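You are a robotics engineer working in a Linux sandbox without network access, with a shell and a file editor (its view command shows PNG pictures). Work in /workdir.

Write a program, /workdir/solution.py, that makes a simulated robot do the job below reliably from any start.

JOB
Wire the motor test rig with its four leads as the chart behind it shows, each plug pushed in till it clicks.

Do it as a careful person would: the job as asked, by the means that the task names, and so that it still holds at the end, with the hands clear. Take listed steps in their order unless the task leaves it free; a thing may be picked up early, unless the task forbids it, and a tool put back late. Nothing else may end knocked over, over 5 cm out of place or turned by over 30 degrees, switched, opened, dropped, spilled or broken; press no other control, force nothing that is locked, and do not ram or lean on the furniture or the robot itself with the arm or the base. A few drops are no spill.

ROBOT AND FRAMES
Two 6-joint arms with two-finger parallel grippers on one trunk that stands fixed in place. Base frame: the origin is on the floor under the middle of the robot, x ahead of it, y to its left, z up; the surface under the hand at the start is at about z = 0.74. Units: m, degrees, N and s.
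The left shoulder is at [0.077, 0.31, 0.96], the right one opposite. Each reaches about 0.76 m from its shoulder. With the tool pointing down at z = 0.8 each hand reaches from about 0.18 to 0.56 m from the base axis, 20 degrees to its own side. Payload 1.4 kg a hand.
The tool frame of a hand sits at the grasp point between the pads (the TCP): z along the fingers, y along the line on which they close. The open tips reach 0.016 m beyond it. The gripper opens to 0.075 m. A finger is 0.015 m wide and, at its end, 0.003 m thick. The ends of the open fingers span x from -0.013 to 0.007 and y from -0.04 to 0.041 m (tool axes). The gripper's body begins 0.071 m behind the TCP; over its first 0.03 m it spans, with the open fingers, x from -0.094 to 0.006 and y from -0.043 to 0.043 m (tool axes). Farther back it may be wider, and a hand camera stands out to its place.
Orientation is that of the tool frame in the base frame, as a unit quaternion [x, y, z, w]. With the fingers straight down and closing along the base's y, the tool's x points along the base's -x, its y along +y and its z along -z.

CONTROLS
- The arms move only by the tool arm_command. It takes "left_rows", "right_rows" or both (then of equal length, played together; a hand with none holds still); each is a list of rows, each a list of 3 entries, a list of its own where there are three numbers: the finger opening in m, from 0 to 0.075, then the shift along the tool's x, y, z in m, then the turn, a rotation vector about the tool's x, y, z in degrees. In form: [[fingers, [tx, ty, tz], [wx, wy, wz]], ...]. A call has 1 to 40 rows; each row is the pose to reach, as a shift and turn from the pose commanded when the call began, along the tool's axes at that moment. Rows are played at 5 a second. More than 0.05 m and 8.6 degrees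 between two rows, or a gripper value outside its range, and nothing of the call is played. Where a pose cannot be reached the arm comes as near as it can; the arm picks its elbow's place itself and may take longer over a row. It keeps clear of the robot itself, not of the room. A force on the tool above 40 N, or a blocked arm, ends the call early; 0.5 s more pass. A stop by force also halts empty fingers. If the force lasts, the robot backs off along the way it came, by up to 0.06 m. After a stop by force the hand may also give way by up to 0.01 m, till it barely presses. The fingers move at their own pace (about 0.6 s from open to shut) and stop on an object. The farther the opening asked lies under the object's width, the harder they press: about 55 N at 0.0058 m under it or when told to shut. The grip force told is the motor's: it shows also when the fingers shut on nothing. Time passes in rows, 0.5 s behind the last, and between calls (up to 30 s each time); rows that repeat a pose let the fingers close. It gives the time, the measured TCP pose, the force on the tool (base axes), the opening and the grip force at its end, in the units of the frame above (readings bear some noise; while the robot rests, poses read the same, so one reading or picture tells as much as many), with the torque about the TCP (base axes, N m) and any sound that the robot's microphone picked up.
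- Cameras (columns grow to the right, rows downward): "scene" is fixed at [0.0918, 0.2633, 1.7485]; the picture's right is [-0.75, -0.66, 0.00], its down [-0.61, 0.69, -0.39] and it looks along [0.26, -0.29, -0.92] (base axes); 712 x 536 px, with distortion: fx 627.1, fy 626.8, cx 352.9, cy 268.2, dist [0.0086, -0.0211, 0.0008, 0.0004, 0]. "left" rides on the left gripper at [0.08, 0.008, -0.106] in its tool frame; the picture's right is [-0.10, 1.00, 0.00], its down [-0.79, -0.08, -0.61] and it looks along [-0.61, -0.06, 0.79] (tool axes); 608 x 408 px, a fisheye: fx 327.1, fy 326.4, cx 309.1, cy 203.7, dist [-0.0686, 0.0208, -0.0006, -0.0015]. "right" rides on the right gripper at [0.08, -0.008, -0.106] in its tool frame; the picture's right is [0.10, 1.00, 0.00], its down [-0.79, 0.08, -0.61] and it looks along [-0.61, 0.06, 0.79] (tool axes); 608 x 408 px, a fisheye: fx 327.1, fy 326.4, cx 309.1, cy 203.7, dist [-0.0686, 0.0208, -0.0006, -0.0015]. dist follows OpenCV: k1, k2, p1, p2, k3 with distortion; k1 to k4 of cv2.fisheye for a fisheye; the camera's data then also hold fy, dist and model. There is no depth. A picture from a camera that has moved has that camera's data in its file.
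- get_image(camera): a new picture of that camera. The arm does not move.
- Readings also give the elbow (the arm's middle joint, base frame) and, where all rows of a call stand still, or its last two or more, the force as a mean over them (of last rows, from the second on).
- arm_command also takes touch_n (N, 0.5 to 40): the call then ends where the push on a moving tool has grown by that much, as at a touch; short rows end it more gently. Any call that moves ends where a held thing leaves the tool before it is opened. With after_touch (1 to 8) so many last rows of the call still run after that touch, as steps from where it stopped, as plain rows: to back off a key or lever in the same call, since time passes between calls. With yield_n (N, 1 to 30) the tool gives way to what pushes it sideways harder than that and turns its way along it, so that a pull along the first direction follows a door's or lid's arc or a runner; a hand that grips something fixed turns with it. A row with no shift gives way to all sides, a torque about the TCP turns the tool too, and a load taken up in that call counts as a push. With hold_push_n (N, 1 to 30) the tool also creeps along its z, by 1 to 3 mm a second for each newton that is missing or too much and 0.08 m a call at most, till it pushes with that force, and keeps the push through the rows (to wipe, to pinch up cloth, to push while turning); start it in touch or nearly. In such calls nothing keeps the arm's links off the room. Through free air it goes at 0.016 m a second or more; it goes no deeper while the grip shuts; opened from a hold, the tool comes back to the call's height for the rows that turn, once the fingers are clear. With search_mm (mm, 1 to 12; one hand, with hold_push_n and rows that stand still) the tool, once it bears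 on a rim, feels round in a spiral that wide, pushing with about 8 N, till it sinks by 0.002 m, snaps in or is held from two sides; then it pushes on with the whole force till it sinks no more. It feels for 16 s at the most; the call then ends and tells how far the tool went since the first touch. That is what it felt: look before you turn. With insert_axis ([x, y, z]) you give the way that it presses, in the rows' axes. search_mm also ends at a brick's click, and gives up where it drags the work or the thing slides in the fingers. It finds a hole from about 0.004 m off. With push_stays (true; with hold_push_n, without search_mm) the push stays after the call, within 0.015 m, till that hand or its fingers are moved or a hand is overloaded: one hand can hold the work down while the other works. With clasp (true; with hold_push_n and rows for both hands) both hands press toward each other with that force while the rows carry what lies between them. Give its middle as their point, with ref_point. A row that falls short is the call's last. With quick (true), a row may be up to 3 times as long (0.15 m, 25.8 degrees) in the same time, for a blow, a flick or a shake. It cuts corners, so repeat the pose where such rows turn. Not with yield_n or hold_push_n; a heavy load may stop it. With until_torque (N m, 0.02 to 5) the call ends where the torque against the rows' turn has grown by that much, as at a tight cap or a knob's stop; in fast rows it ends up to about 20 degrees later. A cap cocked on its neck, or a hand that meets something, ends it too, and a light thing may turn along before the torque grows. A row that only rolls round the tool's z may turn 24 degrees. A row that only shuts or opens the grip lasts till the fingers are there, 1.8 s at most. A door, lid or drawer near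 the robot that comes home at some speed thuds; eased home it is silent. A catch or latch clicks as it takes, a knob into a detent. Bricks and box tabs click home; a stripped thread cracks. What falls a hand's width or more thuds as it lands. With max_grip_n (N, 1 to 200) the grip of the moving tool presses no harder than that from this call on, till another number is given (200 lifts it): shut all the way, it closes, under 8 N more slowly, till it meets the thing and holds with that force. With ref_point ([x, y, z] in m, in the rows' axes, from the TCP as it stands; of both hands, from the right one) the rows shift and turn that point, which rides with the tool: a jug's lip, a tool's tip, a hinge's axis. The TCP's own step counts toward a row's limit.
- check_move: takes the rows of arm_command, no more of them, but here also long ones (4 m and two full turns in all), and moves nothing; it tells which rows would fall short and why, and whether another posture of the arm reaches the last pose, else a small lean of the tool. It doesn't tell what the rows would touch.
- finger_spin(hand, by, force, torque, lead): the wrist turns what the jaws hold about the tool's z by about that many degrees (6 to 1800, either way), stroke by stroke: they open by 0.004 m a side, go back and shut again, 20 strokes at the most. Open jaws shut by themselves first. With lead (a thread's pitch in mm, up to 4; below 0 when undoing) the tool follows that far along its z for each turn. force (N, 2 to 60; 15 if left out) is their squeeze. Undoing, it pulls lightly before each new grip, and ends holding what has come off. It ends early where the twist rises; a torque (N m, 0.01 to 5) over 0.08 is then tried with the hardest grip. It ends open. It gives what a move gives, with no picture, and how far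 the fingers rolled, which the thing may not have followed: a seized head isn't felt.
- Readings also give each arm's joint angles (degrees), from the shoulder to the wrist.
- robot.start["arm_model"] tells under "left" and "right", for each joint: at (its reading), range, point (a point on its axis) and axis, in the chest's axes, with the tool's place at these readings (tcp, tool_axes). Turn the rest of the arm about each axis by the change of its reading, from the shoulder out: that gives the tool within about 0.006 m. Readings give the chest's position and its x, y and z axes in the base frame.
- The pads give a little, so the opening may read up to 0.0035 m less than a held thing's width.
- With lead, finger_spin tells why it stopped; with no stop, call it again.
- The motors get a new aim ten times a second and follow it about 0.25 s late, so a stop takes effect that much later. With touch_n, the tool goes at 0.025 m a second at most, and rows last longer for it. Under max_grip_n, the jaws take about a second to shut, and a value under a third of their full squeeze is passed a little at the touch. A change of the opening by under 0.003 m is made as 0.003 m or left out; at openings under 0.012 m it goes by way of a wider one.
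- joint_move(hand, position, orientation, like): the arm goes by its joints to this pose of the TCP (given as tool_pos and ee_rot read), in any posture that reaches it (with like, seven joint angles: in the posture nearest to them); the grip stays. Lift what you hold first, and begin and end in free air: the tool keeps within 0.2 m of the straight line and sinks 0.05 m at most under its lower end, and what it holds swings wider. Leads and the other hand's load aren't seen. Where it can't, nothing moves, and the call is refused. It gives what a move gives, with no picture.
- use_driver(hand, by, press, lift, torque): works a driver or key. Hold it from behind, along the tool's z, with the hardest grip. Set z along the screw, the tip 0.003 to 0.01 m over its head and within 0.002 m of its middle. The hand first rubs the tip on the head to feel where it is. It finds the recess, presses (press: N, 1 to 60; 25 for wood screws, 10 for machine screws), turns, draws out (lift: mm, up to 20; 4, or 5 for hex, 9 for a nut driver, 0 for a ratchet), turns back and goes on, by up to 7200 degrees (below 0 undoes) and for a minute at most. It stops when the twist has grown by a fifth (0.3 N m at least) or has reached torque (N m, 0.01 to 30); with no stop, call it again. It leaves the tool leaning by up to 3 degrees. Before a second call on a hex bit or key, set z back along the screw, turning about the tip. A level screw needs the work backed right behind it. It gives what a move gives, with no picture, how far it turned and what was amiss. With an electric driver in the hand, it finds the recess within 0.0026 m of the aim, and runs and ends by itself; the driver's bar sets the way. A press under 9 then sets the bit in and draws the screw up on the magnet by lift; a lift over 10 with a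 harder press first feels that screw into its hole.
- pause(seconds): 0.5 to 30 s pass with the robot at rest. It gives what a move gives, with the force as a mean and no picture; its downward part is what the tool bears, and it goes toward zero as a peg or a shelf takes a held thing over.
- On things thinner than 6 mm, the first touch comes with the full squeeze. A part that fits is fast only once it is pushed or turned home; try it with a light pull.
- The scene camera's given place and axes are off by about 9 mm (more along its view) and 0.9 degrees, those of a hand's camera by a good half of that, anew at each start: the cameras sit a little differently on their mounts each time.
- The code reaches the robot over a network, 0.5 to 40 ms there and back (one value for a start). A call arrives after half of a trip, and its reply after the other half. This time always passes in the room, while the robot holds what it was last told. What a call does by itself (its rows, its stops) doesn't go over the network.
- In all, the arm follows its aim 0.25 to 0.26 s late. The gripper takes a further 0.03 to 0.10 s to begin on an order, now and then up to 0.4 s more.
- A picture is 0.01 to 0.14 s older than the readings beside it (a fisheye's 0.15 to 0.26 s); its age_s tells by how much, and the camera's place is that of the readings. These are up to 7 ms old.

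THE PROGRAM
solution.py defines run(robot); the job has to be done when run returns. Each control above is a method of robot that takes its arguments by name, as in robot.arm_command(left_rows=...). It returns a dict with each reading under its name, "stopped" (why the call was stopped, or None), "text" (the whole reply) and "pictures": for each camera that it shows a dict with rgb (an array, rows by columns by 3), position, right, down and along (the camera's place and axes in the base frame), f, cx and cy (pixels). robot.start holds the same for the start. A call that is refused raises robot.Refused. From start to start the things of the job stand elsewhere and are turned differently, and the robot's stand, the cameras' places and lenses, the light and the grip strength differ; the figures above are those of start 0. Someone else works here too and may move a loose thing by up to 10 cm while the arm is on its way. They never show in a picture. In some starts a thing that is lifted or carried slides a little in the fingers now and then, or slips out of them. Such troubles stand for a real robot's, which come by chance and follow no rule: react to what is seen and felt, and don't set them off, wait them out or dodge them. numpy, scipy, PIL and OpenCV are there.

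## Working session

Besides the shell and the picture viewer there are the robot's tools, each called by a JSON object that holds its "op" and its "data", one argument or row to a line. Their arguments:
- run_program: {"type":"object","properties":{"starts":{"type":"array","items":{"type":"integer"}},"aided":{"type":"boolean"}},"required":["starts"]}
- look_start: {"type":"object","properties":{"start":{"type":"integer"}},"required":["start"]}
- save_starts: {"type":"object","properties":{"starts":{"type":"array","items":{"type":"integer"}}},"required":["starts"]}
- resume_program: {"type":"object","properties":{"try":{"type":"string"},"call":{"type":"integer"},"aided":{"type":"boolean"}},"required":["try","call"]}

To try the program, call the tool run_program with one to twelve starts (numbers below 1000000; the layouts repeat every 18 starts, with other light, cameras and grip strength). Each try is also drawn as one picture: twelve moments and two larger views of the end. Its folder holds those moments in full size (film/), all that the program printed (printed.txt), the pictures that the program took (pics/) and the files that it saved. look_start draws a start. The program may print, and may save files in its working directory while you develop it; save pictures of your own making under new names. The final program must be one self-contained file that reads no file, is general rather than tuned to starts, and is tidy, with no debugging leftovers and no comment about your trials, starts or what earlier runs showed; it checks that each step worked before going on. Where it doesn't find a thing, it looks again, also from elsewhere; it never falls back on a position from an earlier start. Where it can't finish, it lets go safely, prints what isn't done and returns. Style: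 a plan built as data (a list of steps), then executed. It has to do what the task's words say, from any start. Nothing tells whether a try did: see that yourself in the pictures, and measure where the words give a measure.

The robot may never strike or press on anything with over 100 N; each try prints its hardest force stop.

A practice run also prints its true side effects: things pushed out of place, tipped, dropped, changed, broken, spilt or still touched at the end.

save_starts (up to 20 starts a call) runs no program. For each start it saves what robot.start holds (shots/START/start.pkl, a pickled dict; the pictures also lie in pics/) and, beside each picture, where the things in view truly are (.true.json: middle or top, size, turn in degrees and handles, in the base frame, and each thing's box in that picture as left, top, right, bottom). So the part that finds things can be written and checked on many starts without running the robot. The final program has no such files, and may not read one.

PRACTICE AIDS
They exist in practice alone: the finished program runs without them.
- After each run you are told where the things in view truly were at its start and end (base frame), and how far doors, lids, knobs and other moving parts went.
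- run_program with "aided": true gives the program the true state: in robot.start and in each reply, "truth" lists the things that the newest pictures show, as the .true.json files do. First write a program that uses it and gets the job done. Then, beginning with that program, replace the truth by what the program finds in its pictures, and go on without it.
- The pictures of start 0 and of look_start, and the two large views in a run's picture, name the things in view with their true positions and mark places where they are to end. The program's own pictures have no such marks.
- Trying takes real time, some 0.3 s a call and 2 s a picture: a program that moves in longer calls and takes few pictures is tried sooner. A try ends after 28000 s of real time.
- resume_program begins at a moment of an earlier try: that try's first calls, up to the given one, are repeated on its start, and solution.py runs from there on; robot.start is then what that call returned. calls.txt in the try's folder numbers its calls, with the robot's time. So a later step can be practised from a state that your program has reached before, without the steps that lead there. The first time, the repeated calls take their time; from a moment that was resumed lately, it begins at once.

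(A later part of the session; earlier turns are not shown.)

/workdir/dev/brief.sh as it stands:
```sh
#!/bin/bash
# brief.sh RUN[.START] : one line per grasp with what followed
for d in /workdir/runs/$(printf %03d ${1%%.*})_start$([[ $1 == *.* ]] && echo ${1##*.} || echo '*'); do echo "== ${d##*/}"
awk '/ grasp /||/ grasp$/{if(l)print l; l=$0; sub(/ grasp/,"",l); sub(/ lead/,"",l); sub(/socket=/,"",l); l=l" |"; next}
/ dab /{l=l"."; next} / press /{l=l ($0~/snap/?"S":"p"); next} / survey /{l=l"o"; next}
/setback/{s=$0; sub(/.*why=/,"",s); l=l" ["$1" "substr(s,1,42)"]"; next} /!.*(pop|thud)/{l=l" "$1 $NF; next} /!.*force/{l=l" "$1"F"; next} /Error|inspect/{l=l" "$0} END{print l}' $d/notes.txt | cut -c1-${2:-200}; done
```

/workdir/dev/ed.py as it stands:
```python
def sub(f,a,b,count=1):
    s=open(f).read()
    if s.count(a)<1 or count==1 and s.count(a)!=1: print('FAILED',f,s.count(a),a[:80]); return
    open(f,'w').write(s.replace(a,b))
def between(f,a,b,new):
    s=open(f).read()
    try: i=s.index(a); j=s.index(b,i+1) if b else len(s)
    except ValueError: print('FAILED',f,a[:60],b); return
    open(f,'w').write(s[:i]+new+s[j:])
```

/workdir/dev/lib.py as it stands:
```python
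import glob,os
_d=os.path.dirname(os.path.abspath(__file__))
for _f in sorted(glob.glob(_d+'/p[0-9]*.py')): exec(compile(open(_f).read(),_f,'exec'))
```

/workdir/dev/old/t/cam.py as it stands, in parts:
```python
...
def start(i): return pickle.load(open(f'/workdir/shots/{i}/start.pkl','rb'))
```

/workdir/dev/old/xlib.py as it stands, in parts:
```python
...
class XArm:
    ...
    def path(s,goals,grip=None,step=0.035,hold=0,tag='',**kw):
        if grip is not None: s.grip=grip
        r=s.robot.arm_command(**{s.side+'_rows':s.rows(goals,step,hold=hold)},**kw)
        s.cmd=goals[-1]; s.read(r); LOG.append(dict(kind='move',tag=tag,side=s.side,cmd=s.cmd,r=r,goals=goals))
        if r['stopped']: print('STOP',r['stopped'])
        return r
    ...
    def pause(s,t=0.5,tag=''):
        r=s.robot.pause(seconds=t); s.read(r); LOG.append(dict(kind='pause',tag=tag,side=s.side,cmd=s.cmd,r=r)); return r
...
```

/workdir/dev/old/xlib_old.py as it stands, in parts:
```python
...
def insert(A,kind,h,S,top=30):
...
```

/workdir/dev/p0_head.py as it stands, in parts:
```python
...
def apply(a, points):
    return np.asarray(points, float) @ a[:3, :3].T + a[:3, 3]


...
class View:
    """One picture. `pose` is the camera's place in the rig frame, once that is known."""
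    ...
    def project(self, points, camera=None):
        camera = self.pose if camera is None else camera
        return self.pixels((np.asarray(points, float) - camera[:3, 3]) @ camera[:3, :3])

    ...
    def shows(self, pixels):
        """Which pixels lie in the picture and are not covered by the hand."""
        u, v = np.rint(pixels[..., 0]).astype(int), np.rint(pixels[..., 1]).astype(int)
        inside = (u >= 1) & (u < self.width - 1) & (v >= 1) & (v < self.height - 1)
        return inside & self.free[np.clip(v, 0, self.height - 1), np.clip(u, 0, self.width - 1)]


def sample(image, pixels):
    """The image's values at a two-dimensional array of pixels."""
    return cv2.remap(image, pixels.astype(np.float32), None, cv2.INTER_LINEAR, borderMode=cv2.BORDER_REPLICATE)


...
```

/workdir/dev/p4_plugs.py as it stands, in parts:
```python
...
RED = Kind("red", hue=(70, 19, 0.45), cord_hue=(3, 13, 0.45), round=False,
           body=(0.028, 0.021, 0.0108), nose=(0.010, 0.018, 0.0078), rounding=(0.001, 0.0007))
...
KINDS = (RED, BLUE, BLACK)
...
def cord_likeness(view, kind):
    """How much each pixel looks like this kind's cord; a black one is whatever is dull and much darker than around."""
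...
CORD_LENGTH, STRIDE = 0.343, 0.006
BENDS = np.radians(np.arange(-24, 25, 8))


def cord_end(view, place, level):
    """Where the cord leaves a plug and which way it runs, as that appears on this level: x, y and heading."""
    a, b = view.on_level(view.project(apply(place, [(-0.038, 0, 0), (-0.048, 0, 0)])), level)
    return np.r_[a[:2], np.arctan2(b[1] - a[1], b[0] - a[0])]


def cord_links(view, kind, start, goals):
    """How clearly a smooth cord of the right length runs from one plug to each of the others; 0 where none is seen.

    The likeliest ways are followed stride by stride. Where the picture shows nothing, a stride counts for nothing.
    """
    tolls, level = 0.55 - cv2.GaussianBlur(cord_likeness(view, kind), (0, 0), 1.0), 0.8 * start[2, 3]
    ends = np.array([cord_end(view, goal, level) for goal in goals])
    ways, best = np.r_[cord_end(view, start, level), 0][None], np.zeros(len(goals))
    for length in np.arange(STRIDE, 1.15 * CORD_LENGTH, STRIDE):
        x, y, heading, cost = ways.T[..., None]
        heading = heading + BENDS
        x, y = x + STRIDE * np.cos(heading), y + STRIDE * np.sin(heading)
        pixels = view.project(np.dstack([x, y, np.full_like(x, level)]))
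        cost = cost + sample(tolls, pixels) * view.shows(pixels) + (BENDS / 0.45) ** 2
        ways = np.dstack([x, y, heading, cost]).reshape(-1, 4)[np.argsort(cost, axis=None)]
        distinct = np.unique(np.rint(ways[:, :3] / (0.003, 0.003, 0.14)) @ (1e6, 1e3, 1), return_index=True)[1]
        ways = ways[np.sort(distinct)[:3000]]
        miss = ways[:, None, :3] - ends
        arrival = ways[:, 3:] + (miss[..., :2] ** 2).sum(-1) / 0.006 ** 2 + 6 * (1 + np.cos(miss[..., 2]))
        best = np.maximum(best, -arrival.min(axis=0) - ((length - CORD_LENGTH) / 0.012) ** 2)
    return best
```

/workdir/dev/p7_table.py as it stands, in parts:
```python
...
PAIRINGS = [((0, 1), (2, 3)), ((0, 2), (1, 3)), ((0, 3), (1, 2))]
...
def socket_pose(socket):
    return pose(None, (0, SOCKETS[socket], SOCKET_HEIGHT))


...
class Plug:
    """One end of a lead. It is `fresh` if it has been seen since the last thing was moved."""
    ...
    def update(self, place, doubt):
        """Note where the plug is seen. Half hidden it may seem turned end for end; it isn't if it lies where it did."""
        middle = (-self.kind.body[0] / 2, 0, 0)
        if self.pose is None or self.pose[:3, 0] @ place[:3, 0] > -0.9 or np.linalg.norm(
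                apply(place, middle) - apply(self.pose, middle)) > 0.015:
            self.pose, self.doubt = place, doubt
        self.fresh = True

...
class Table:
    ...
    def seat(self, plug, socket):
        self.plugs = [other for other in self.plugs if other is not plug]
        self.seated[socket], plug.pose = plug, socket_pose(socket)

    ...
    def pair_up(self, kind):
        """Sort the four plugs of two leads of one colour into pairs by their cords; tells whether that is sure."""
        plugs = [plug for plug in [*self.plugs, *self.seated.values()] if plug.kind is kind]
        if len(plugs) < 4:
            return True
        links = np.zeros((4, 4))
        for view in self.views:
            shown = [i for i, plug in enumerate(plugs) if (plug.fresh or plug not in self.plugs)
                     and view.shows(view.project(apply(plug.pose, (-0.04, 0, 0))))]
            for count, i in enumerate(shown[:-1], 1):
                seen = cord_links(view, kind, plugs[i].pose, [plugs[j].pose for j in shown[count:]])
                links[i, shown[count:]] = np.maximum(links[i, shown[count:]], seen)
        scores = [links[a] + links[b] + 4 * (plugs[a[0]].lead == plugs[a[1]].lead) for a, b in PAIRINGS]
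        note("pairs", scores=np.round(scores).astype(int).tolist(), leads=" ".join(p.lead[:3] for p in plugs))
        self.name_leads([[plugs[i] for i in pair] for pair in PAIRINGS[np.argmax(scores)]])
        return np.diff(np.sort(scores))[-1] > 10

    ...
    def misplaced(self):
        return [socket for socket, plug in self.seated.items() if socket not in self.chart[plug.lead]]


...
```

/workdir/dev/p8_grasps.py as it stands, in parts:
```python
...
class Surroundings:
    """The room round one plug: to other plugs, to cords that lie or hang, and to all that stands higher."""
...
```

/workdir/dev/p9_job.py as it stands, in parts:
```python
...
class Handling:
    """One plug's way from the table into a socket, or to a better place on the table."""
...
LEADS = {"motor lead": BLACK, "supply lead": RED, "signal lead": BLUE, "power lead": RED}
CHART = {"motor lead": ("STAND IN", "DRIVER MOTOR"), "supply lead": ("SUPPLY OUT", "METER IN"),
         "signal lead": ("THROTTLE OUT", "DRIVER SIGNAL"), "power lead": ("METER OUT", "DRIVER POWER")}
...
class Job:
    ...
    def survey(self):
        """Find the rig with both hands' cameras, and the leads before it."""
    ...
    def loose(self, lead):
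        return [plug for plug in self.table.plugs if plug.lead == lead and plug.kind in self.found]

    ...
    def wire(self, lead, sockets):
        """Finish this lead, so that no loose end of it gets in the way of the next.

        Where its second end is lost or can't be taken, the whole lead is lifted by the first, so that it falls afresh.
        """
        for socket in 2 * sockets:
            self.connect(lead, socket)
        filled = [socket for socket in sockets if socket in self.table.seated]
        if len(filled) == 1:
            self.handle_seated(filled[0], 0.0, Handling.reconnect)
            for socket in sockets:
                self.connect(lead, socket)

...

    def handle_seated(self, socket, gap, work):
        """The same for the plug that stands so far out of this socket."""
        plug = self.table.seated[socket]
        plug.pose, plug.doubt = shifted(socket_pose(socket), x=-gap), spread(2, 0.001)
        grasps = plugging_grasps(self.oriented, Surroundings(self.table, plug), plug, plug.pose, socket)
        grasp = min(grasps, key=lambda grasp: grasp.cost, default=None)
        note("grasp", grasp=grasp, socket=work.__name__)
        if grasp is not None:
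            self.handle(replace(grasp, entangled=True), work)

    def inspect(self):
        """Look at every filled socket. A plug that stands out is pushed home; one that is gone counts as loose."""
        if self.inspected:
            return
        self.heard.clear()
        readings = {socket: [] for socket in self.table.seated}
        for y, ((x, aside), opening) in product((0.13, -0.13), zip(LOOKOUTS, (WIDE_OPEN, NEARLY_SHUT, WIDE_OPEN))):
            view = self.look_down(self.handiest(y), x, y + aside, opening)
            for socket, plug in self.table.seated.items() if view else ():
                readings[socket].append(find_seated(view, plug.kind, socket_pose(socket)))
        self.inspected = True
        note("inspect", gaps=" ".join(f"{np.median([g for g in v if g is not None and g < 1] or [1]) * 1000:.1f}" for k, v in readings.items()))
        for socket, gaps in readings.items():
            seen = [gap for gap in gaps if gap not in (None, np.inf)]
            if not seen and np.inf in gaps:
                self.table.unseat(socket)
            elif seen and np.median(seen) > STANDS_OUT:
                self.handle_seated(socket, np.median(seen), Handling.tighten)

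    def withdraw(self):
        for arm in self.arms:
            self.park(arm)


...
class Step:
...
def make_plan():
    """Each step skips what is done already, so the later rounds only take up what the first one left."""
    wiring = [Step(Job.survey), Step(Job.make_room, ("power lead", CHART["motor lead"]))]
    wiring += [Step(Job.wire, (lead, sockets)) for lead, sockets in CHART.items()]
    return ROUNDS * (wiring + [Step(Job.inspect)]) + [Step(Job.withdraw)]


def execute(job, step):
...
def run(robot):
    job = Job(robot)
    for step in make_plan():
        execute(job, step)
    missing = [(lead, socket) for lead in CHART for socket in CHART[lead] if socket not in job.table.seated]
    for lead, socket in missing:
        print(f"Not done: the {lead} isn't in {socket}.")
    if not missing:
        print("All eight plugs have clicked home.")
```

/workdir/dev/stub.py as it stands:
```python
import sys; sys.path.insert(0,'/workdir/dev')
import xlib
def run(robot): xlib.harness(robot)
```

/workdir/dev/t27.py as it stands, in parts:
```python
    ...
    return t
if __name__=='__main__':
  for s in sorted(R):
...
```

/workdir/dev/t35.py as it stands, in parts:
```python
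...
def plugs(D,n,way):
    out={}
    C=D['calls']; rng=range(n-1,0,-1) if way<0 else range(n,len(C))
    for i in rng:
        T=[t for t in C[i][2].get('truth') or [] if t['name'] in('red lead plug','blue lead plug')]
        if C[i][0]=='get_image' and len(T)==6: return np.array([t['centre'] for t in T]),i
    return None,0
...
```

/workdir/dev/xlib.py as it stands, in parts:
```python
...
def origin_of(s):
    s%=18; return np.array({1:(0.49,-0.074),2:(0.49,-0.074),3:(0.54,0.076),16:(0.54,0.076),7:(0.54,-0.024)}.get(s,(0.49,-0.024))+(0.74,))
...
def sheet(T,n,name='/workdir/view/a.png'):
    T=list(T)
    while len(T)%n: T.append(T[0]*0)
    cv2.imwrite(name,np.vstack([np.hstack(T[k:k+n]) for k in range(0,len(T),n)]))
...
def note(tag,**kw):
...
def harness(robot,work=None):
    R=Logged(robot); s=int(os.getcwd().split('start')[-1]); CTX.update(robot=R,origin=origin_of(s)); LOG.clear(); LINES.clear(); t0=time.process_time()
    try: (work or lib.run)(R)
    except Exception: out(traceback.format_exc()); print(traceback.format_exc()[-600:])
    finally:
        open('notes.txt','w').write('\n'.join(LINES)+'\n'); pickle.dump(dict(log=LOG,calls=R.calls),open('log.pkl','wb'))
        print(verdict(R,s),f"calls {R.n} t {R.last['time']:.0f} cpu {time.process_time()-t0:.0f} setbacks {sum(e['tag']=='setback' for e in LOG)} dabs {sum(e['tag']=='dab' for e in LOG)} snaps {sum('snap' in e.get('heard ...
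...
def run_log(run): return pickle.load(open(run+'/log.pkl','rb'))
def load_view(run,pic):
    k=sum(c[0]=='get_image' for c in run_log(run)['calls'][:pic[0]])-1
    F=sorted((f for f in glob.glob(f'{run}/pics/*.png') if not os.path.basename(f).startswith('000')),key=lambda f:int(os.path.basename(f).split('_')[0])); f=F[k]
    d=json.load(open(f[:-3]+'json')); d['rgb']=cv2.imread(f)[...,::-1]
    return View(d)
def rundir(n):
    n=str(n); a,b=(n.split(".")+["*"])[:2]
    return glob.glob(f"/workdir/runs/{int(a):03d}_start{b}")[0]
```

```bash
cd /workdir/dev && cat > e.py <<'E'
from ed import *
f='p9_job.py'
sub(f,'''    def handle_seated(self, socket, gap, work):
        """The same for the plug that stands so far out of this socket."""
''','''    def handle_seated(self, socket, work, gap=0.0, goal=None):
        """The same for the plug in this socket, which may stand out by a gap, or be meant for another socket."""
''')
sub(f,'''Surroundings(self.table, plug), plug, plug.pose, socket)''','''Surroundings(self.table, plug), plug, plug.pose, goal or socket)''')
sub(f,'replace(grasp, entangled=True)','replace(grasp, dangle=True)')
sub(f,'self.handle_seated(filled[0], 0.0, Handling.reconnect)','self.handle_seated(filled[0], Handling.reconnect)')
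sub(f,'self.handle_seated(socket, np.median(seen), Handling.tighten)','self.handle_seated(socket, Handling.tighten, gap=np.median(seen))')
sub(f,'''        """Look at every filled socket. A plug that stands out is pushed home; one that is gone counts as loose."""
''','''        """Look at every filled socket and follow the cords between them.

        A plug that stands out is pushed home; one that is gone counts as loose.
        """
''')
sub(f,'''        self.inspected = True
        note(''','''        for kind in self.found:
            self.table.pair_up(kind)
        self.inspected = True
        note(''')
sub(f,'''    def withdraw(self):''','''    def correct(self):
        """Move each plug that is in another lead's socket to its own, or lay it down while that is taken."""
        for socket in self.table.misplaced():
            goal = next((own for own in CHART[self.table.seated[socket].lead] if own not in self.table.seated), None)
            self.handle_seated(socket, Handling.reconnect if goal else Handling.disconnect, goal=goal)

    def withdraw(self):''')
sub(f,'''    wiring = [Step(Job.survey), Step(Job.make_room,''','''    wiring = [Step(Job.survey), Step(Job.correct), Step(Job.make_room,''')
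sub(f,'''    missing = [(lead, socket) for lead in CHART for socket in CHART[lead] if socket not in job.table.seated]
''','''    done = set(job.table.seated) - set(job.table.misplaced())
    missing = [(lead, socket) for lead in CHART for socket in CHART[lead] if socket not in done]
''')
sub('p7_table.py','''        scores = [links[a] + links[b] + 4 * (plugs[a[0]].lead == plugs[a[1]].lead) for a, b in PAIRINGS]
''','''        scores = [links[a] + links[b] + 7 * (plugs[a[0]].lead == plugs[a[1]].lead) for a, b in PAIRINGS]
''')
sub('p7_table.py','[-1] > 10','[-1] > 12')
E
python e.py; cat > t36.py <<'E'
# pairing of the red plugs by their cords, against the truth: one line per run of looks
from xlib import *
from multiprocessing import Pool
def one(run):
    D=run_log(run); o=origin_of(int(run.split('start')[-1])); R=[]; seqs=[[]]
    for e in D['log']:
        if e['tag']=='survey': seqs[-1].append(e)
        elif e['tag']=='lying' and seqs[-1]: seqs.append([])
    for k,seq in enumerate(seqs):
        if not seq: continue
        e=seq[1] if k==0 else seq[-1]; seq=seq[:2] if k==0 else seq
        ns=sum(kk=='red' for kk in e['seated'].values())
        if k and ns in(0,): continue
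        T={}
        for f in seq:
            tr=D['calls'][f['pic'][0]-1][2].get('truth') or []; c=0
            if sum(t['name']=='red lead' for t in tr)!=2: continue
            for t in tr:
                c+=t['name']=='red lead'
                if t['name']=='red lead plug': T[c,tuple(t['centre'])]=1
        T=[(c,np.array(p)-o) for c,p in T]
        P=[p for kk,l,p,f in e['plugs'] if kk=='red' and f]+[socket_pose(s) for s,kk in e['seated'].items() if kk=='red']
        if not T or len(P)<2: continue
        lab=[min(T,key=lambda t:np.linalg.norm(t[1]-apply(p,(-0.013,0,0))))[0] for p in P]
        if lab.count(1)>2 or lab.count(2)>2: continue
        n=len(P); lab+=[1]*(2-lab.count(1))+[2]*(2-lab.count(2)); E=np.zeros((4,4))
        for f in seq[-6:]:
            v=load_view(run,f['pic']); v.pose=f['camera']
            sh=[i for i in range(n) if v.shows(v.project(apply(P[i],(-0.04,0,0))))]
            for c,i in enumerate(sh[:-1],1): E[i,sh[c:]]=np.maximum(E[i,sh[c:]],cord_links(v,RED,P[i],[P[j] for j in sh[c:]]))
        sc=[E[a]+E[b] for a,b in PAIRINGS]; true=[lab[a[0]]==lab[a[1]] for a,b in PAIRINGS].index(True)
        R.append((os.path.basename(run),e['n'],k==0,ns,n,len(seq),sc[true],max(s for i,s in enumerate(sc) if i!=true)))
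    return R
if __name__=='__main__':
    runs=[r for pat in sys.argv[1:] for r in sorted(glob.glob(f'/workdir/runs/{pat}'))]
    with Pool(2) as p: R=sum(p.map(one,runs,1),[])
    for name,sel in (('first',lambda r:r[2]),('1 seated',lambda r:r[3]==1),('2-3 seated',lambda r:r[3] in(2,3)),('all',lambda r:r[3]==4)):
        Q=[r for r in R if sel(r)]; print(name,len(Q),'true',np.percentile([r[6] for r in Q],[0,5,25,50]).round(),'false',np.percentile([r[7] for r in Q],[50,90,100]).round())
        for r in sorted(Q,key=lambda r:r[6]-r[7])[:6]: print('   ',r[0],r[1],'seen',r[4],'views',r[5],f'{r[6]:.0f} {r[7]:.0f}')
E
time python t36.py '037_*' '039_*' '032_*' '031_start57'  '026_start1' '026_start17'
```

```text
first 26 true [ 0. 13. 21. 30.] false [ 0.  8. 25.]
    037_start80 8 seen 4 views 2 0 0
    032_start63 8 seen 4 views 2 29 25
    031_start57 8 seen 3 views 2 20 9
    037_start110 8 seen 4 views 2 12 0
    032_start64 8 seen 4 views 2 14 0
    037_start109 8 seen 4 views 2 19 0
1 seated 35 true [ 0.  0. 19. 21.] false [0. 0. 0.]
    031_start57 567 seen 3 views 1 0 0
    026_start1 507 seen 3 views 1 0 0
    026_start1 541 seen 3 views 1 0 0
    026_start1 576 seen 3 views 1 0 0
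    039_start1001 1447 seen 3 views 1 16 0
    026_start17 156 seen 4 views 1 19 0
2-3 seated 148 true [ 0. 12. 18. 22.] false [ 0. 20. 31.]
    039_start1001 775 seen 4 views 1 19 26
    039_start1001 834 seen 4 views 1 19 20
    039_start1001 720 seen 3 views 9 0 0
    039_start1001 678 seen 4 views 8 16 16
    026_start1 705 seen 3 views 24 21 20
    039_start1001 1350 seen 4 views 1 28 23
all 32 true [33. 38. 41. 41.] false [ 6. 17. 20.]
    039_start1001 1701 seen 4 views 6 33 20
    026_start17 526 seen 4 views 6 39 19
    026_start17 491 seen 4 views 4 38 18
    037_start88 329 seen 4 views 6 41 20
    037_start109 310 seen 4 views 6 41 13
    031_start57 765 seen 4 views 24 42 14
real	3m23.725s
user	6m6.954s
sys	0m1.428s
```

```bash
cd /workdir/dev && cat > e.py <<'E'
from ed import *
sub('p4_plugs.py','''    tolls, level = 0.55 - cv2.GaussianBlur(cord_likeness(view, kind), (0, 0), 1.0), 0.8 * start[2, 3]
''','''    tolls = np.interp(cv2.GaussianBlur(cord_likeness(view, kind), (0, 0), 1.0), (0, 0.5, 1), (1.5, -0.2, -0.45))
    level = 0.8 * start[2, 3]
''')
E
python e.py; time python t36.py '037_*' '039_*' '032_*' '031_start57'  '026_start1' '026_start17'
```

```text
first 26 true [ 0. 15. 27. 35.] false [ 0.  0. 26.]
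    037_start80 8 seen 4 views 2 0 0
    032_start63 8 seen 4 views 2 33 26
    037_start110 8 seen 4 views 2 15 0
    032_start64 8 seen 4 views 2 18 0
    026_start1 8 seen 4 views 2 20 0
    037_start109 8 seen 4 views 2 20 0
1 seated 35 true [ 0.  0. 21. 22.] false [0. 0. 0.]
    031_start57 567 seen 3 views 1 0 0
    026_start1 507 seen 3 views 1 0 0
    026_start1 541 seen 3 views 1 0 0
    026_start1 576 seen 3 views 1 0 0
    039_start1001 1447 seen 3 views 1 16 0
    037_start109 142 seen 2 views 1 18 0
2-3 seated 148 true [ 0. 16. 19. 23.] false [ 0. 17. 33.]
    039_start1001 775 seen 4 views 1 19 28
    039_start1001 834 seen 4 views 1 22 23
    039_start1001 604 seen 3 views 15 0 0
    039_start1001 720 seen 3 views 9 0 0
    026_start1 705 seen 3 views 24 21 21
    039_start1001 678 seen 4 views 8 17 16
all 32 true [35. 38. 41. 42.] false [ 0.  5. 25.]
    039_start1001 1701 seen 4 views 6 35 25
    026_start17 526 seen 4 views 6 39 8
    026_start17 491 seen 4 views 4 36 6
    037_start88 329 seen 4 views 6 42 8
    026_start17 401 seen 4 views 4 40 0
    026_start17 462 seen 4 views 4 41 0
real	3m32.909s
user	6m16.871s
sys	0m1.321s
```

```bash
cd /workdir/dev && cat x2.py; tail -8 ../runs/038_start1001/calls.txt; cp stub.py ../solution.py
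```

```text
# go on from a logged survey of an earlier try
from xlib import *
def make(spec,call,steps=None):
    def work(R):
        s=int(spec.split('.')[1]); start=pickle.load(open(f'/workdir/shots/{s}/start.pkl','rb'))
        pics={}
        for side in('left','right'):
            r=R.get_image(camera=side); pics[side]=r['pictures'][side]
        R.pause(seconds=0.5); start.update({k:v for k,v in R.last.items() if k!='pictures'}); start['pictures']=pics; R.start=start
        job=Job(R); e=max((e for e in run_log(rundir(spec))['log'] if e['tag']=='survey' and e['n']<=call),key=lambda e:e['n'])
        T=job.table; T.plugs=[Plug(KIND[k],l,p,LYING_DOUBT) for k,l,p,f in e['plugs']]
        for socket in e['seated']:
            lead=next(l for l,ss in CHART.items() if socket in ss); T.seat(Plug(LEADS[lead],lead),socket)
        job.found=set(KINDS); job.survey()
        for step in steps or make_plan(): execute(job,step)
    return work
713 1342.7 s arm_command
714 1347.0 s arm_command
715 1347.0 s get_image
716 1350.6 s arm_command
717 1350.6 s get_image
718 1354.2 s arm_command
719 1354.2 s get_image
720 1358.4 s arm_command
```

{"op": "run_program", "data": {
  "starts": [1001,29,47],
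  "aided": true
}}

```text
start 1001: the program ran to its end; ended at 185 s after 100 calls; force stops 0; side effects: none; picture: runs/040_start1001/film.png
truly, at the start (base frame, m): red lead middle [0.308, 0.076, 0.743]; red lead plug middle [0.418, 0.061, 0.745], turned -119.0 degrees; red lead plug middle [0.39, 0.01, 0.745], turned -119.0 degrees; red lead middle [0.299, -0.231, 0.743]; red lead plug middle [0.407, -0.237, 0.745], turned -109.0 degrees; red lead plug middle [0.389, -0.292, 0.745], turned -109.0 degrees; blue lead middle [0.292, -0.078, 0.743]; blue lead plug middle [0.395, -0.037, 0.746], turned -83.0 degrees; blue lead plug middle [0.402, -0.094, 0.746], turned -83.0 degrees; black lead middle [0.24, 0.156, 0.743]; black lead plug middle [0.347, 0.175, 0.745], turned -96.0 degrees; black lead plug middle [0.341, 0.117, 0.745], turned -96.0 degrees; arm board middle [0.397, -0.425, 0.748], turned -90.0 degrees; orange motor arm middle [0.3, -0.423, 0.771], turned -88.0 degrees; blue motor arm middle [0.365, -0.423, 0.771], turned -89.0 degrees; orange motor arm middle [0.429, -0.423, 0.771], turned -91.0 degrees
truly, at the end (base frame, m): red lead middle [0.308, 0.074, 0.743]; red lead plug middle [0.417, 0.061, 0.745], turned -118.0 degrees; red lead plug middle [0.39, 0.01, 0.745], turned -117.0 degrees; red lead middle [0.294, -0.208, 0.743]; red lead plug middle [0.406, -0.194, 0.745], turned -100.0 degrees; red lead plug middle [0.38, -0.284, 0.745], turned -115.0 degrees; blue lead middle [0.294, -0.088, 0.743]; blue lead plug middle [0.396, -0.041, 0.746], turned -75.0 degrees; blue lead plug middle [0.402, -0.094, 0.746], turned -82.0 degrees; black lead middle [0.374, -0.192, 0.771]; black lead plug middle [0.477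, -0.154, 0.782], turned -90.0 degrees; black lead plug middle [0.477, -0.23, 0.782], turned -90.0 degrees; orange motor arm middle [0.3, -0.423, 0.771], turned -88.0 degrees; blue motor arm middle [0.365, -0.423, 0.771], turned -89.0 degrees; orange motor arm middle [0.429, -0.423, 0.771], turned -91.0 degrees; arm board middle [0.397, -0.425, 0.748], turned -90.0 degrees
nd(v.entry*1000)} c{v.cost:.2f}{' LOOP'*v.in_loop}{' TANGLE'*v.dangle}"+('' if v.target is None else f" to({v.target[0,3]*1000:.0f},{v.target[1,3]*1000:.0f},{heading_of(v.target):.0f})")
                                                                                                                                                                                                                                                                                                                                       ~~~~~~~~~^~~~~~~~~
TypeError: can't multiply sequence by non-int of type 'numpy.bool'

seen in:2 calls 100 t 185 cpu 19 setbacks 0 dabs 7 snaps 2

start 29: the program ran to its end; ended at 185 s after 95 calls; force stops 0; side effects: none; picture: runs/040_start29/film.png
truly, at the start (base frame, m): red lead middle [0.308, 0.076, 0.743]; red lead plug middle [0.418, 0.061, 0.745], turned -119.0 degrees; red lead plug middle [0.39, 0.01, 0.745], turned -119.0 degrees; red lead middle [0.299, -0.231, 0.743]; red lead plug middle [0.407, -0.237, 0.745], turned -109.0 degrees; red lead plug middle [0.389, -0.292, 0.745], turned -109.0 degrees; blue lead middle [0.292, -0.078, 0.743]; blue lead plug middle [0.395, -0.037, 0.746], turned -83.0 degrees; blue lead plug middle [0.402, -0.094, 0.746], turned -83.0 degrees; black lead middle [0.24, 0.156, 0.743]; black lead plug middle [0.347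, 0.175, 0.745], turned -96.0 degrees; black lead plug middle [0.341, 0.117, 0.745], turned -96.0 degrees; arm board middle [0.397, -0.425, 0.748], turned -90.0 degrees; orange motor arm middle [0.3, -0.423, 0.771], turned -88.0 degrees; blue motor arm middle [0.365, -0.423, 0.771], turned -89.0 degrees; orange motor arm middle [0.429, -0.423, 0.771], turned -91.0 degrees
truly, at the end (base frame, m): red lead middle [0.306, 0.072, 0.743]; red lead plug middle [0.417, 0.061, 0.745], turned -115.0 degrees; red lead plug middle [0.39, 0.01, 0.745], turned -116.0 degrees; red lead middle [0.297, -0.214, 0.743]; red lead plug middle [0.407, -0.196, 0.745], turned -99.0 degrees; red lead plug middle [0.386, -0.288, 0.745], turned -115.0 degrees; blue lead middle [0.296, -0.098, 0.743]; blue lead plug middle [0.394, -0.04, 0.746], turned -70.0 degrees; blue lead plug middle [0.402, -0.095, 0.746], turned -74.0 degrees; black lead middle [0.374, -0.192, 0.77]; black lead plug middle [0.477, -0.154, 0.782], turned -90.0 degrees; black lead plug middle [0.477, -0.23, 0.782], turned -90.0 degrees; orange motor arm middle [0.3, -0.423, 0.771], turned -88.0 degrees; blue motor arm middle [0.365, -0.423, 0.771], turned -89.0 degrees; orange motor arm middle [0.429, -0.423, 0.771], turned -91.0 degrees; arm board middle [0.397, -0.425, 0.748], turned -90.0 degrees
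nd(v.entry*1000)} c{v.cost:.2f}{' LOOP'*v.in_loop}{' TANGLE'*v.dangle}"+('' if v.target is None else f" to({v.target[0,3]*1000:.0f},{v.target[1,3]*1000:.0f},{heading_of(v.target):.0f})")
                                                                                                                                                                                                                                                                                                                                       ~~~~~~~~~^~~~~~~~~
TypeError: can't multiply sequence by non-int of type 'numpy.bool'

seen in:2 calls 95 t 185 cpu 21 setbacks 0 dabs 5 snaps 2

start 47: the program ran to its end; ended at 184 s after 97 calls; force stops 0; side effects: none; picture: runs/040_start47/film.png
truly, at the start (base frame, m): red lead middle [0.308, 0.076, 0.743]; red lead plug middle [0.418, 0.061, 0.745], turned -119.0 degrees; red lead plug middle [0.39, 0.01, 0.745], turned -119.0 degrees; red lead middle [0.299, -0.231, 0.743]; red lead plug middle [0.407, -0.237, 0.745], turned -109.0 degrees; red lead plug middle [0.389, -0.292, 0.745], turned -109.0 degrees; blue lead middle [0.292, -0.078, 0.743]; blue lead plug middle [0.395, -0.037, 0.746], turned -83.0 degrees; blue lead plug middle [0.402, -0.094, 0.746], turned -83.0 degrees; black lead middle [0.24, 0.156, 0.743]; black lead plug middle [0.347, 0.175, 0.745], turned -96.0 degrees; black lead plug middle [0.341, 0.117, 0.745], turned -96.0 degrees; arm board middle [0.397, -0.425, 0.748], turned -90.0 degrees; orange motor arm middle [0.3, -0.423, 0.771], turned -88.0 degrees; blue motor arm middle [0.365, -0.423, 0.771], turned -89.0 degrees; orange motor arm middle [0.429, -0.423, 0.771], turned -91.0 degrees
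truly, at the end (base frame, m): red lead middle [0.308, 0.076, 0.743]; red lead plug middle [0.418, 0.063, 0.745], turned -118.0 degrees; red lead plug middle [0.39, 0.01, 0.745], turned -118.0 degrees; red lead middle [0.298, -0.214, 0.743]; red lead plug middle [0.408, -0.196, 0.745], turned -100.0 degrees; red lead plug middle [0.387, -0.288, 0.745], turned -115.0 degrees; blue lead middle [0.294, -0.086, 0.743]; blue lead plug middle [0.399, -0.047, 0.746], turned -78.0 degrees; blue lead plug middle [0.402, -0.094, 0.746], turned -83.0 degrees; black lead middle [0.373, -0.192, 0.773]; black lead plug middle [0.477, -0.154, 0.782], turned -90.0 degrees; black lead plug middle [0.477, -0.23, 0.783], turned -90.0 degrees; orange motor arm middle [0.3, -0.423, 0.771], turned -88.0 degrees; blue motor arm middle [0.365, -0.423, 0.771], turned -89.0 degrees; orange motor arm middle [0.429, -0.423, 0.771], turned -91.0 degrees; arm board middle [0.397, -0.425, 0.748], turned -90.0 degrees
nd(v.entry*1000)} c{v.cost:.2f}{' LOOP'*v.in_loop}{' TANGLE'*v.dangle}"+('' if v.target is None else f" to({v.target[0,3]*1000:.0f},{v.target[1,3]*1000:.0f},{heading_of(v.target):.0f})")
                                                                                                                                                                                                                                                                                                                                       ~~~~~~~~~^~~~~~~~~
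TypeError: can't multiply sequence by non-int of type 'numpy.bool'

seen in:2 calls 97 t 184 cpu 24 setbacks 0 dabs 2 snaps 2
```

```bash
cd /workdir/dev && ./brief.sh 40 170; grep -h pairs ../runs/040*/notes.txt
```

```text
== 040_start1001
oo
8 power right at(-69,-218,-20) H25/-20 op41 as0 enNone c0.98 to(-71,-174,-12) room |oo
28 motor right at(-135,140,-5) H32/-23 op29 as0 enNone c0.84 TANGLE STAND IN |....p..pSpo
73 motor right at(-160,-45,74) H32/-23 op35 as4 enNone c0.81 DRIVER MOTOR |.pSpo TypeError: can't multiply sequence by non-int of type 'numpy.bool'
== 040_start29
oo
8 power right at(-70,-218,-19) H25/-20 op41 as0 enNone c1.04 to(-71,-174,-11) room |oo
28 motor right at(-135,140,-6) H32/-23 op29 as0 enNone c0.96 TANGLE STAND IN |..pSpo
64 motor right at(-170,-56,72) H32/-23 op34 as0 enNone c0.61 DRIVER MOTOR |...pSpo TypeError: can't multiply sequence by non-int of type 'numpy.bool'
== 040_start47
oo
8 power right at(-70,-217,-19) H25/-20 op41 as0 enNone c1.04 to(-71,-174,-12) room |oo
34 motor right at(-135,140,-6) H32/-23 op29 as0 enNone c0.92 TANGLE STAND IN |.pSpo
68 motor right at(-139,-42,72) H32/-23 op41 as0 enNone c0.83 DRIVER MOTOR |.ppSpo TypeError: can't multiply sequence by non-int of type 'numpy.bool'
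8 pairs scores=[42, 0, 0] leads=sup sup pow pow
8 pairs scores=[7, 0, 39] leads=sup sup pow pow
8 pairs scores=[45, 0, 0] leads=sup sup pow pow
```

```bash
cd /workdir/dev && sed -i "s/' TANGLE'\*v.dangle/' TANGLE'*bool(v.dangle)/" xlib.py && cat > x3.py <<'E'
# go on from the end of a try in which all plugs are seated
from xlib import *
def make(s):
    def work(R):
        start=pickle.load(open(f'/workdir/shots/{s}/start.pkl','rb'))
        pics={}
        for side in('left','right'):
            r=R.get_image(camera=side); pics[side]=r['pictures'][side]
        R.pause(seconds=0.5); start.update({k:v for k,v in R.last.items() if k!='pictures'}); start['pictures']=pics; R.start=start
        job=Job(R); T=job.table; T.plugs=[]
        for lead in CHART:
            for socket in CHART[lead]: T.seat(Plug(LEADS[lead],lead),socket)
        job.found=set(KINDS); job.survey(); job.inspected=False; job.inspect()
        print('misplaced',T.misplaced())
        for step in make_plan(): execute(job,step)
        print('seated',{k:v.lead for k,v in T.seated.items()})
    return work
E
cat > ../solution.py <<'E'
import sys; sys.path.insert(0,'/workdir/dev')
import xlib, x3
def run(robot): xlib.harness(robot,x3.make(1001))
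E
```

```text
(no output)
```

{"op": "save_starts", "data": {
  "starts": [1001]
}}

```text
shots/1001: start.pkl, pics/000_scene.true.json, pics/000_right.true.json, pics/000_left.true.json
```

{"op": "resume_program", "data": {
  "try": "038_start1001",
  "call": 720,
  "aided": true
}}

```text
start 1001: the program ran to its end; ended at 1514 s after 66 calls; force stops 0; side effects: none; picture: runs/042_start1001/film.png
truly, at the start (base frame, m): red lead middle [0.308, 0.076, 0.743]; red lead plug middle [0.418, 0.061, 0.745], turned -119.0 degrees; red lead plug middle [0.39, 0.01, 0.745], turned -119.0 degrees; red lead middle [0.299, -0.231, 0.743]; red lead plug middle [0.407, -0.237, 0.745], turned -109.0 degrees; red lead plug middle [0.389, -0.292, 0.745], turned -109.0 degrees; blue lead middle [0.292, -0.078, 0.743]; blue lead plug middle [0.395, -0.037, 0.746], turned -83.0 degrees; blue lead plug middle [0.402, -0.094, 0.746], turned -83.0 degrees; black lead middle [0.24, 0.156, 0.743]; black lead plug middle [0.347, 0.175, 0.745], turned -96.0 degrees; black lead plug middle [0.341, 0.117, 0.745], turned -96.0 degrees; arm board middle [0.397, -0.425, 0.748], turned -90.0 degrees; orange motor arm middle [0.3, -0.423, 0.771], turned -88.0 degrees; blue motor arm middle [0.365, -0.423, 0.771], turned -89.0 degrees; orange motor arm middle [0.429, -0.423, 0.771], turned -91.0 degrees
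truly, at the end (base frame, m): red lead middle [0.38, -0.024, 0.764]; red lead plug middle [0.477, -0.104, 0.782], turned 90.0 degrees; red lead plug middle [0.476, 0.05, 0.781], turned 92.0 degrees; red lead middle [0.388, 0.091, 0.763]; red lead plug middle [0.477, 0.185, 0.782], turned -90.0 degrees; red lead plug middle [0.477, 0.001, 0.782], turned -90.0 degrees; blue lead middle [0.387, 0.025, 0.769]; blue lead plug middle [0.479, -0.054, 0.782], turned -92.0 degrees; blue lead plug middle [0.479, 0.11, 0.782], turned -90.0 degrees; black lead middle [0.372, -0.191, 0.773]; black lead plug middle [0.477, -0.154, 0.782], turned -90.0 degrees; black lead plug middle [0.475, -0.23, 0.783], turned -91.0 degrees; orange motor arm middle [0.3, -0.423, 0.771], turned -88.0 degrees; blue motor arm middle [0.365, -0.423, 0.771], turned -89.0 degrees; orange motor arm middle [0.429, -0.423, 0.771], turned -91.0 degrees; arm board middle [0.397, -0.425, 0.748], turned -90.0 degrees
misplaced []
seated {'STAND IN': 'motor lead', 'DRIVER MOTOR': 'motor lead', 'SUPPLY OUT': 'supply lead', 'METER IN': 'supply lead', 'THROTTLE OUT': 'signal lead', 'DRIVER SIGNAL': 'signal lead', 'METER OUT': 'power lead', 'DRIVER POWER': 'power lead'}
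seen in:7 calls 66 t 1514 cpu 14 setbacks 0 dabs 0 snaps 0
```

```bash
cd /workdir/dev && ./brief.sh 41 170; grep -h pairs ../runs/041*/notes.txt
```

```text
== 041_start*awk: fatal: cannot open file `/workdir/runs/041_start*/notes.txt' for reading: No such file or directory
grep: ../runs/041*/notes.txt: No such file or directory
```

```bash
cd /workdir/dev && cut -c1-150 ../runs/042*/notes.txt; ls ../runs/042*/pics | tail -3; cat > t38.py <<'E'
from xlib import *
run=rundir(sys.argv[1]); L=[e for e in run_log(run)['log'] if e['tag']=='survey'][-6:]
F=sorted((f for f in glob.glob(f'{run}/pics/*.png')),key=lambda f:int(os.path.basename(f).split('_')[0]))
k=sum(c[0]=='get_image' for c in run_log(run)['calls'])
S=['SUPPLY OUT','METER IN','METER OUT','DRIVER POWER']; P=[socket_pose(s) for s in S]; T=[]
for e in L:
    f=F[len(F)-1-(k-sum(c[0]=='get_image' for c in run_log(run)['calls'][:e['pic'][0]]))]
    d=json.load(open(f[:-3]+'json')); d['rgb']=cv2.imread(f)[...,::-1]; v=View(d); v.pose=e['camera']
    print(e['n'],[cord_links(v,RED,P[i],P[i+1:]).round() for i in range(3)])
    im=(255*(v.rgb/230).clip(0,1)**0.8).astype(np.uint8); im[cord_likeness(v,RED)>0.5]=(255,0,0)
    for p in P:
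        a_,b_=v.project(apply(p,[(-0.038,0,0),(-0.06,0,0)])).astype(int); cv2.line(im,tuple(a_),tuple(b_),(255,255,255),1)
    T.append(cv2.resize(np.ascontiguousarray(im[::-1,::-1,::-1]),None,fx=0.85,fy=0.85,interpolation=cv2.INTER_AREA))
sheet(T,3)
E
python t38.py 42
```

```text
37 survey m12 
39 survey m8 
41 survey m13 
48 pairs scores=[41, 37, 0] leads=sup sup pow pow
48 inspect gaps=1.5 -0.6 1000.0 1.4 -0.4 -0.5 -0.2 -0.5
53 survey m16 
59 survey m8 
62 survey m20 
65 survey m18 
844_right.png
847_left.json
847_left.png
39 [array([13., 13.,  0.]), array([ 0., 14.]), array([11.])]
41 [array([17., 19.,  0.]), array([ 0., 18.]), array([17.])]
53 [array([17., 20.,  0.]), array([ 0., 16.]), array([14.])]
59 [array([ 9., 10.,  0.]), array([ 0., 16.]), array([12.])]
62 [array([15., 17.,  0.]), array([ 0., 18.]), array([16.])]
65 [array([17., 19.,  0.]), array([ 0., 17.]), array([16.])]
```

View /workdir/view/a.png

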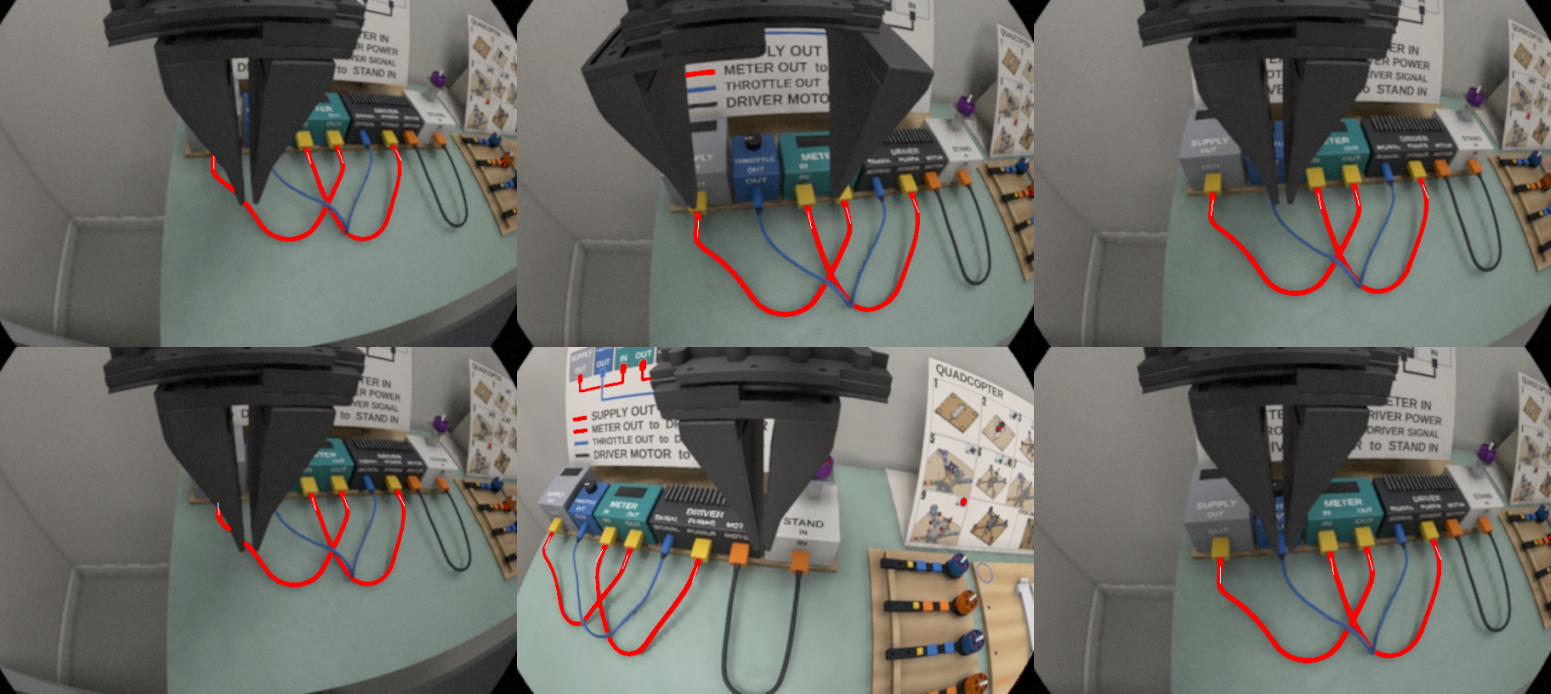

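```bash
cd /workdir/dev && cat > e.py <<'E'
from ed import *
f='p4_plugs.py'
sub(f,'BENDS = np.radians(np.arange(-24, 25, 8))\n','FLEXES = np.radians([-7, -3.5, -1.5, 0, 1.5, 3.5, 7])  # how the bend may change from one stride to the next\n')
between(f,'    ways, best = np.r_[cord_end(view, start, level), 0]',None,'''    ways = np.array([(*cord_end(view, start, level) + (0, 0, swing), bend, (swing / 0.3) ** 2)
                     for swing, bend in product(np.arange(-0.6, 0.61, 0.1), (-0.1, 0, 0.1))])
    best = np.zeros(len(goals))
    for length in np.arange(STRIDE, 1.15 * CORD_LENGTH, STRIDE):
        x, y, heading, bend, cost = ways.T[..., None]
        heading, bend = heading + bend + FLEXES, bend + FLEXES
        x, y = x + STRIDE * np.cos(heading), y + STRIDE * np.sin(heading)
        pixels = view.project(np.dstack([x, y, np.full_like(x, level)]))
        cost = cost + sample(tolls, pixels) * view.shows(pixels) + (bend / 0.55) ** 2 + (FLEXES / FLEX) ** 2
        ways = np.dstack([x, y, heading, bend, cost]).reshape(-1, 5)[np.argsort(cost, axis=None)]
        bins = np.rint(ways[:, :4] / (0.003, 0.003, 0.1, 0.06)) @ (1e9, 1e6, 1e3, 1)
        ways = ways[np.sort(np.unique(bins, return_index=True)[1])[:3000]]
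        miss = ways[:, None, :3] - ends
        arrival = ways[:, 4:] + (miss[..., :2] ** 2).sum(-1) / 0.006 ** 2 + 6 * (1 + np.cos(miss[..., 2]))
        best = np.maximum(best, -arrival.min(axis=0) - ((length - CORD_LENGTH) / 0.012) ** 2)
    return best
FLEX=0.1
''')
sub(f,'(0, 0.5, 1), (1.5, -0.2, -0.45))','(0, 0.5, 1), TOLLS)')
open(f,'a').write('TOLLS=(1.5, -0.2, -0.45)\n')
E
python e.py; cat > t39.py <<'E'
from xlib import *
def resumed(spec):
    run=rundir(spec); L=[e for e in run_log(run)['log'] if e['tag']=='survey'][-6:]
    F=sorted((f for f in glob.glob(f'{run}/pics/*.png')),key=lambda f:int(os.path.basename(f).split('_')[0])); k=sum(c[0]=='get_image' for c in run_log(run)['calls']); V=[]
    for e in L:
        f=F[len(F)-1-(k-sum(c[0]=='get_image' for c in run_log(run)['calls'][:e['pic'][0]]))]
        d=json.load(open(f[:-3]+'json')); d['rgb']=cv2.imread(f)[...,::-1]; v=View(d); v.pose=e['camera']; V.append(v)
    return V
def logged(spec,n,count):
    run=rundir(spec); L=[e for e in run_log(run)['log'] if e['tag']=='survey' and e['n']<=n][-count:]; V=[]
    for e in L: v=load_view(run,e['pic']); v.pose=e['camera']; V.append(v)
    return V,[p for kk,l,p,f in e['plugs'] if kk=='red' and f]+[socket_pose(s) for s,kk in e['seated'].items() if kk=='red']
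cases={'X':(resumed('42')[1:5],[socket_pose(s) for s in ['SUPPLY OUT','METER OUT','METER IN','DRIVER POWER']])}
for spec,n,c in (('39.1001',1701,4),('39.1001',775,1),('39.1001',834,1),('32.63',8,2),('37.88',329,2),('37.110',8,2),('32.64',8,2),('37.109',142,1),('39.1001',1447,1)): cases[f'{spec}:{n}']=logged(spec,n,c)
for flex,tolls in eval(sys.argv[1]):
    lib.FLEX,lib.TOLLS=flex,tolls; s=f'{flex} {tolls}'
    for name,(V,P) in cases.items():
        E=np.zeros((4,4))
        for v in V:
            sh=[i for i in range(len(P)) if v.shows(v.project(apply(P[i],(-0.04,0,0))))]
            for c,i in enumerate(sh[:-1],1): E[i,sh[c:]]+=cord_links(v,RED,P[i],[P[j] for j in sh[c:]])
        s+=f" | {name.split('.')[-1]} "+'/'.join(f'{(E[a]+E[b])/len(V):.0f}' for a,b in PAIRINGS)
    print(s,flush=True)
E
time python t39.py "[(0.12,(1.5,-0.2,-0.45)),(0.07,(1.5,-0.2,-0.6)),(0.05,(2,0.2,-0.7)),(0.07,(2,0.6,-0.8)),(0.04,(2,0.6,-0.9))]"
```

```text
0.12 (1.5, -0.2, -0.45) | X 30/25/0 | 1001:1701 4/0/27 | 1001:775 20/20/0 | 1001:834 9/19/0 | 63:8 5/21/0 | 88:329 23/0/0 | 110:8 7/0/0 | 64:8 0/0/8 | 109:142 18/0/0 | 1001:1447 17/0/0
0.07 (1.5, -0.2, -0.6) | X 36/29/0 | 1001:1701 6/0/30 | 1001:775 17/25/2 | 1001:834 7/24/0 | 63:8 16/26/0 | 88:329 28/0/0 | 110:8 8/0/0 | 64:8 0/0/10 | 109:142 23/0/0 | 1001:1447 19/0/0
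0.05 (2, 0.2, -0.7) | X 27/16/0 | 1001:1701 2/0/20 | 1001:775 1/23/0 | 1001:834 0/23/0 | 63:8 14/17/0 | 88:329 15/0/0 | 110:8 0/0/0 | 64:8 0/0/6 | 109:142 22/0/0 | 1001:1447 16/0/0
0.07 (2, 0.6, -0.8) | X 41/32/0 | 1001:1701 4/0/39 | 1001:775 23/31/10 | 1001:834 10/32/0 | 63:8 19/28/0 | 88:329 27/0/0 | 110:8 7/0/0 | 64:8 0/0/6 | 109:142 28/0/0 | 1001:1447 26/0/0
0.04 (2, 0.6, -0.9) | X 24/13/0 | 1001:1701 2/0/17 | 1001:775 0/24/0 | 1001:834 0/27/0 | 63:8 15/9/0 | 88:329 15/0/0 | 110:8 0/0/0 | 64:8 0/0/3 | 109:142 25/0/0 | 1001:1447 17/0/0
real	1m32.446s
user	1m31.859s
sys	0m0.162s
```

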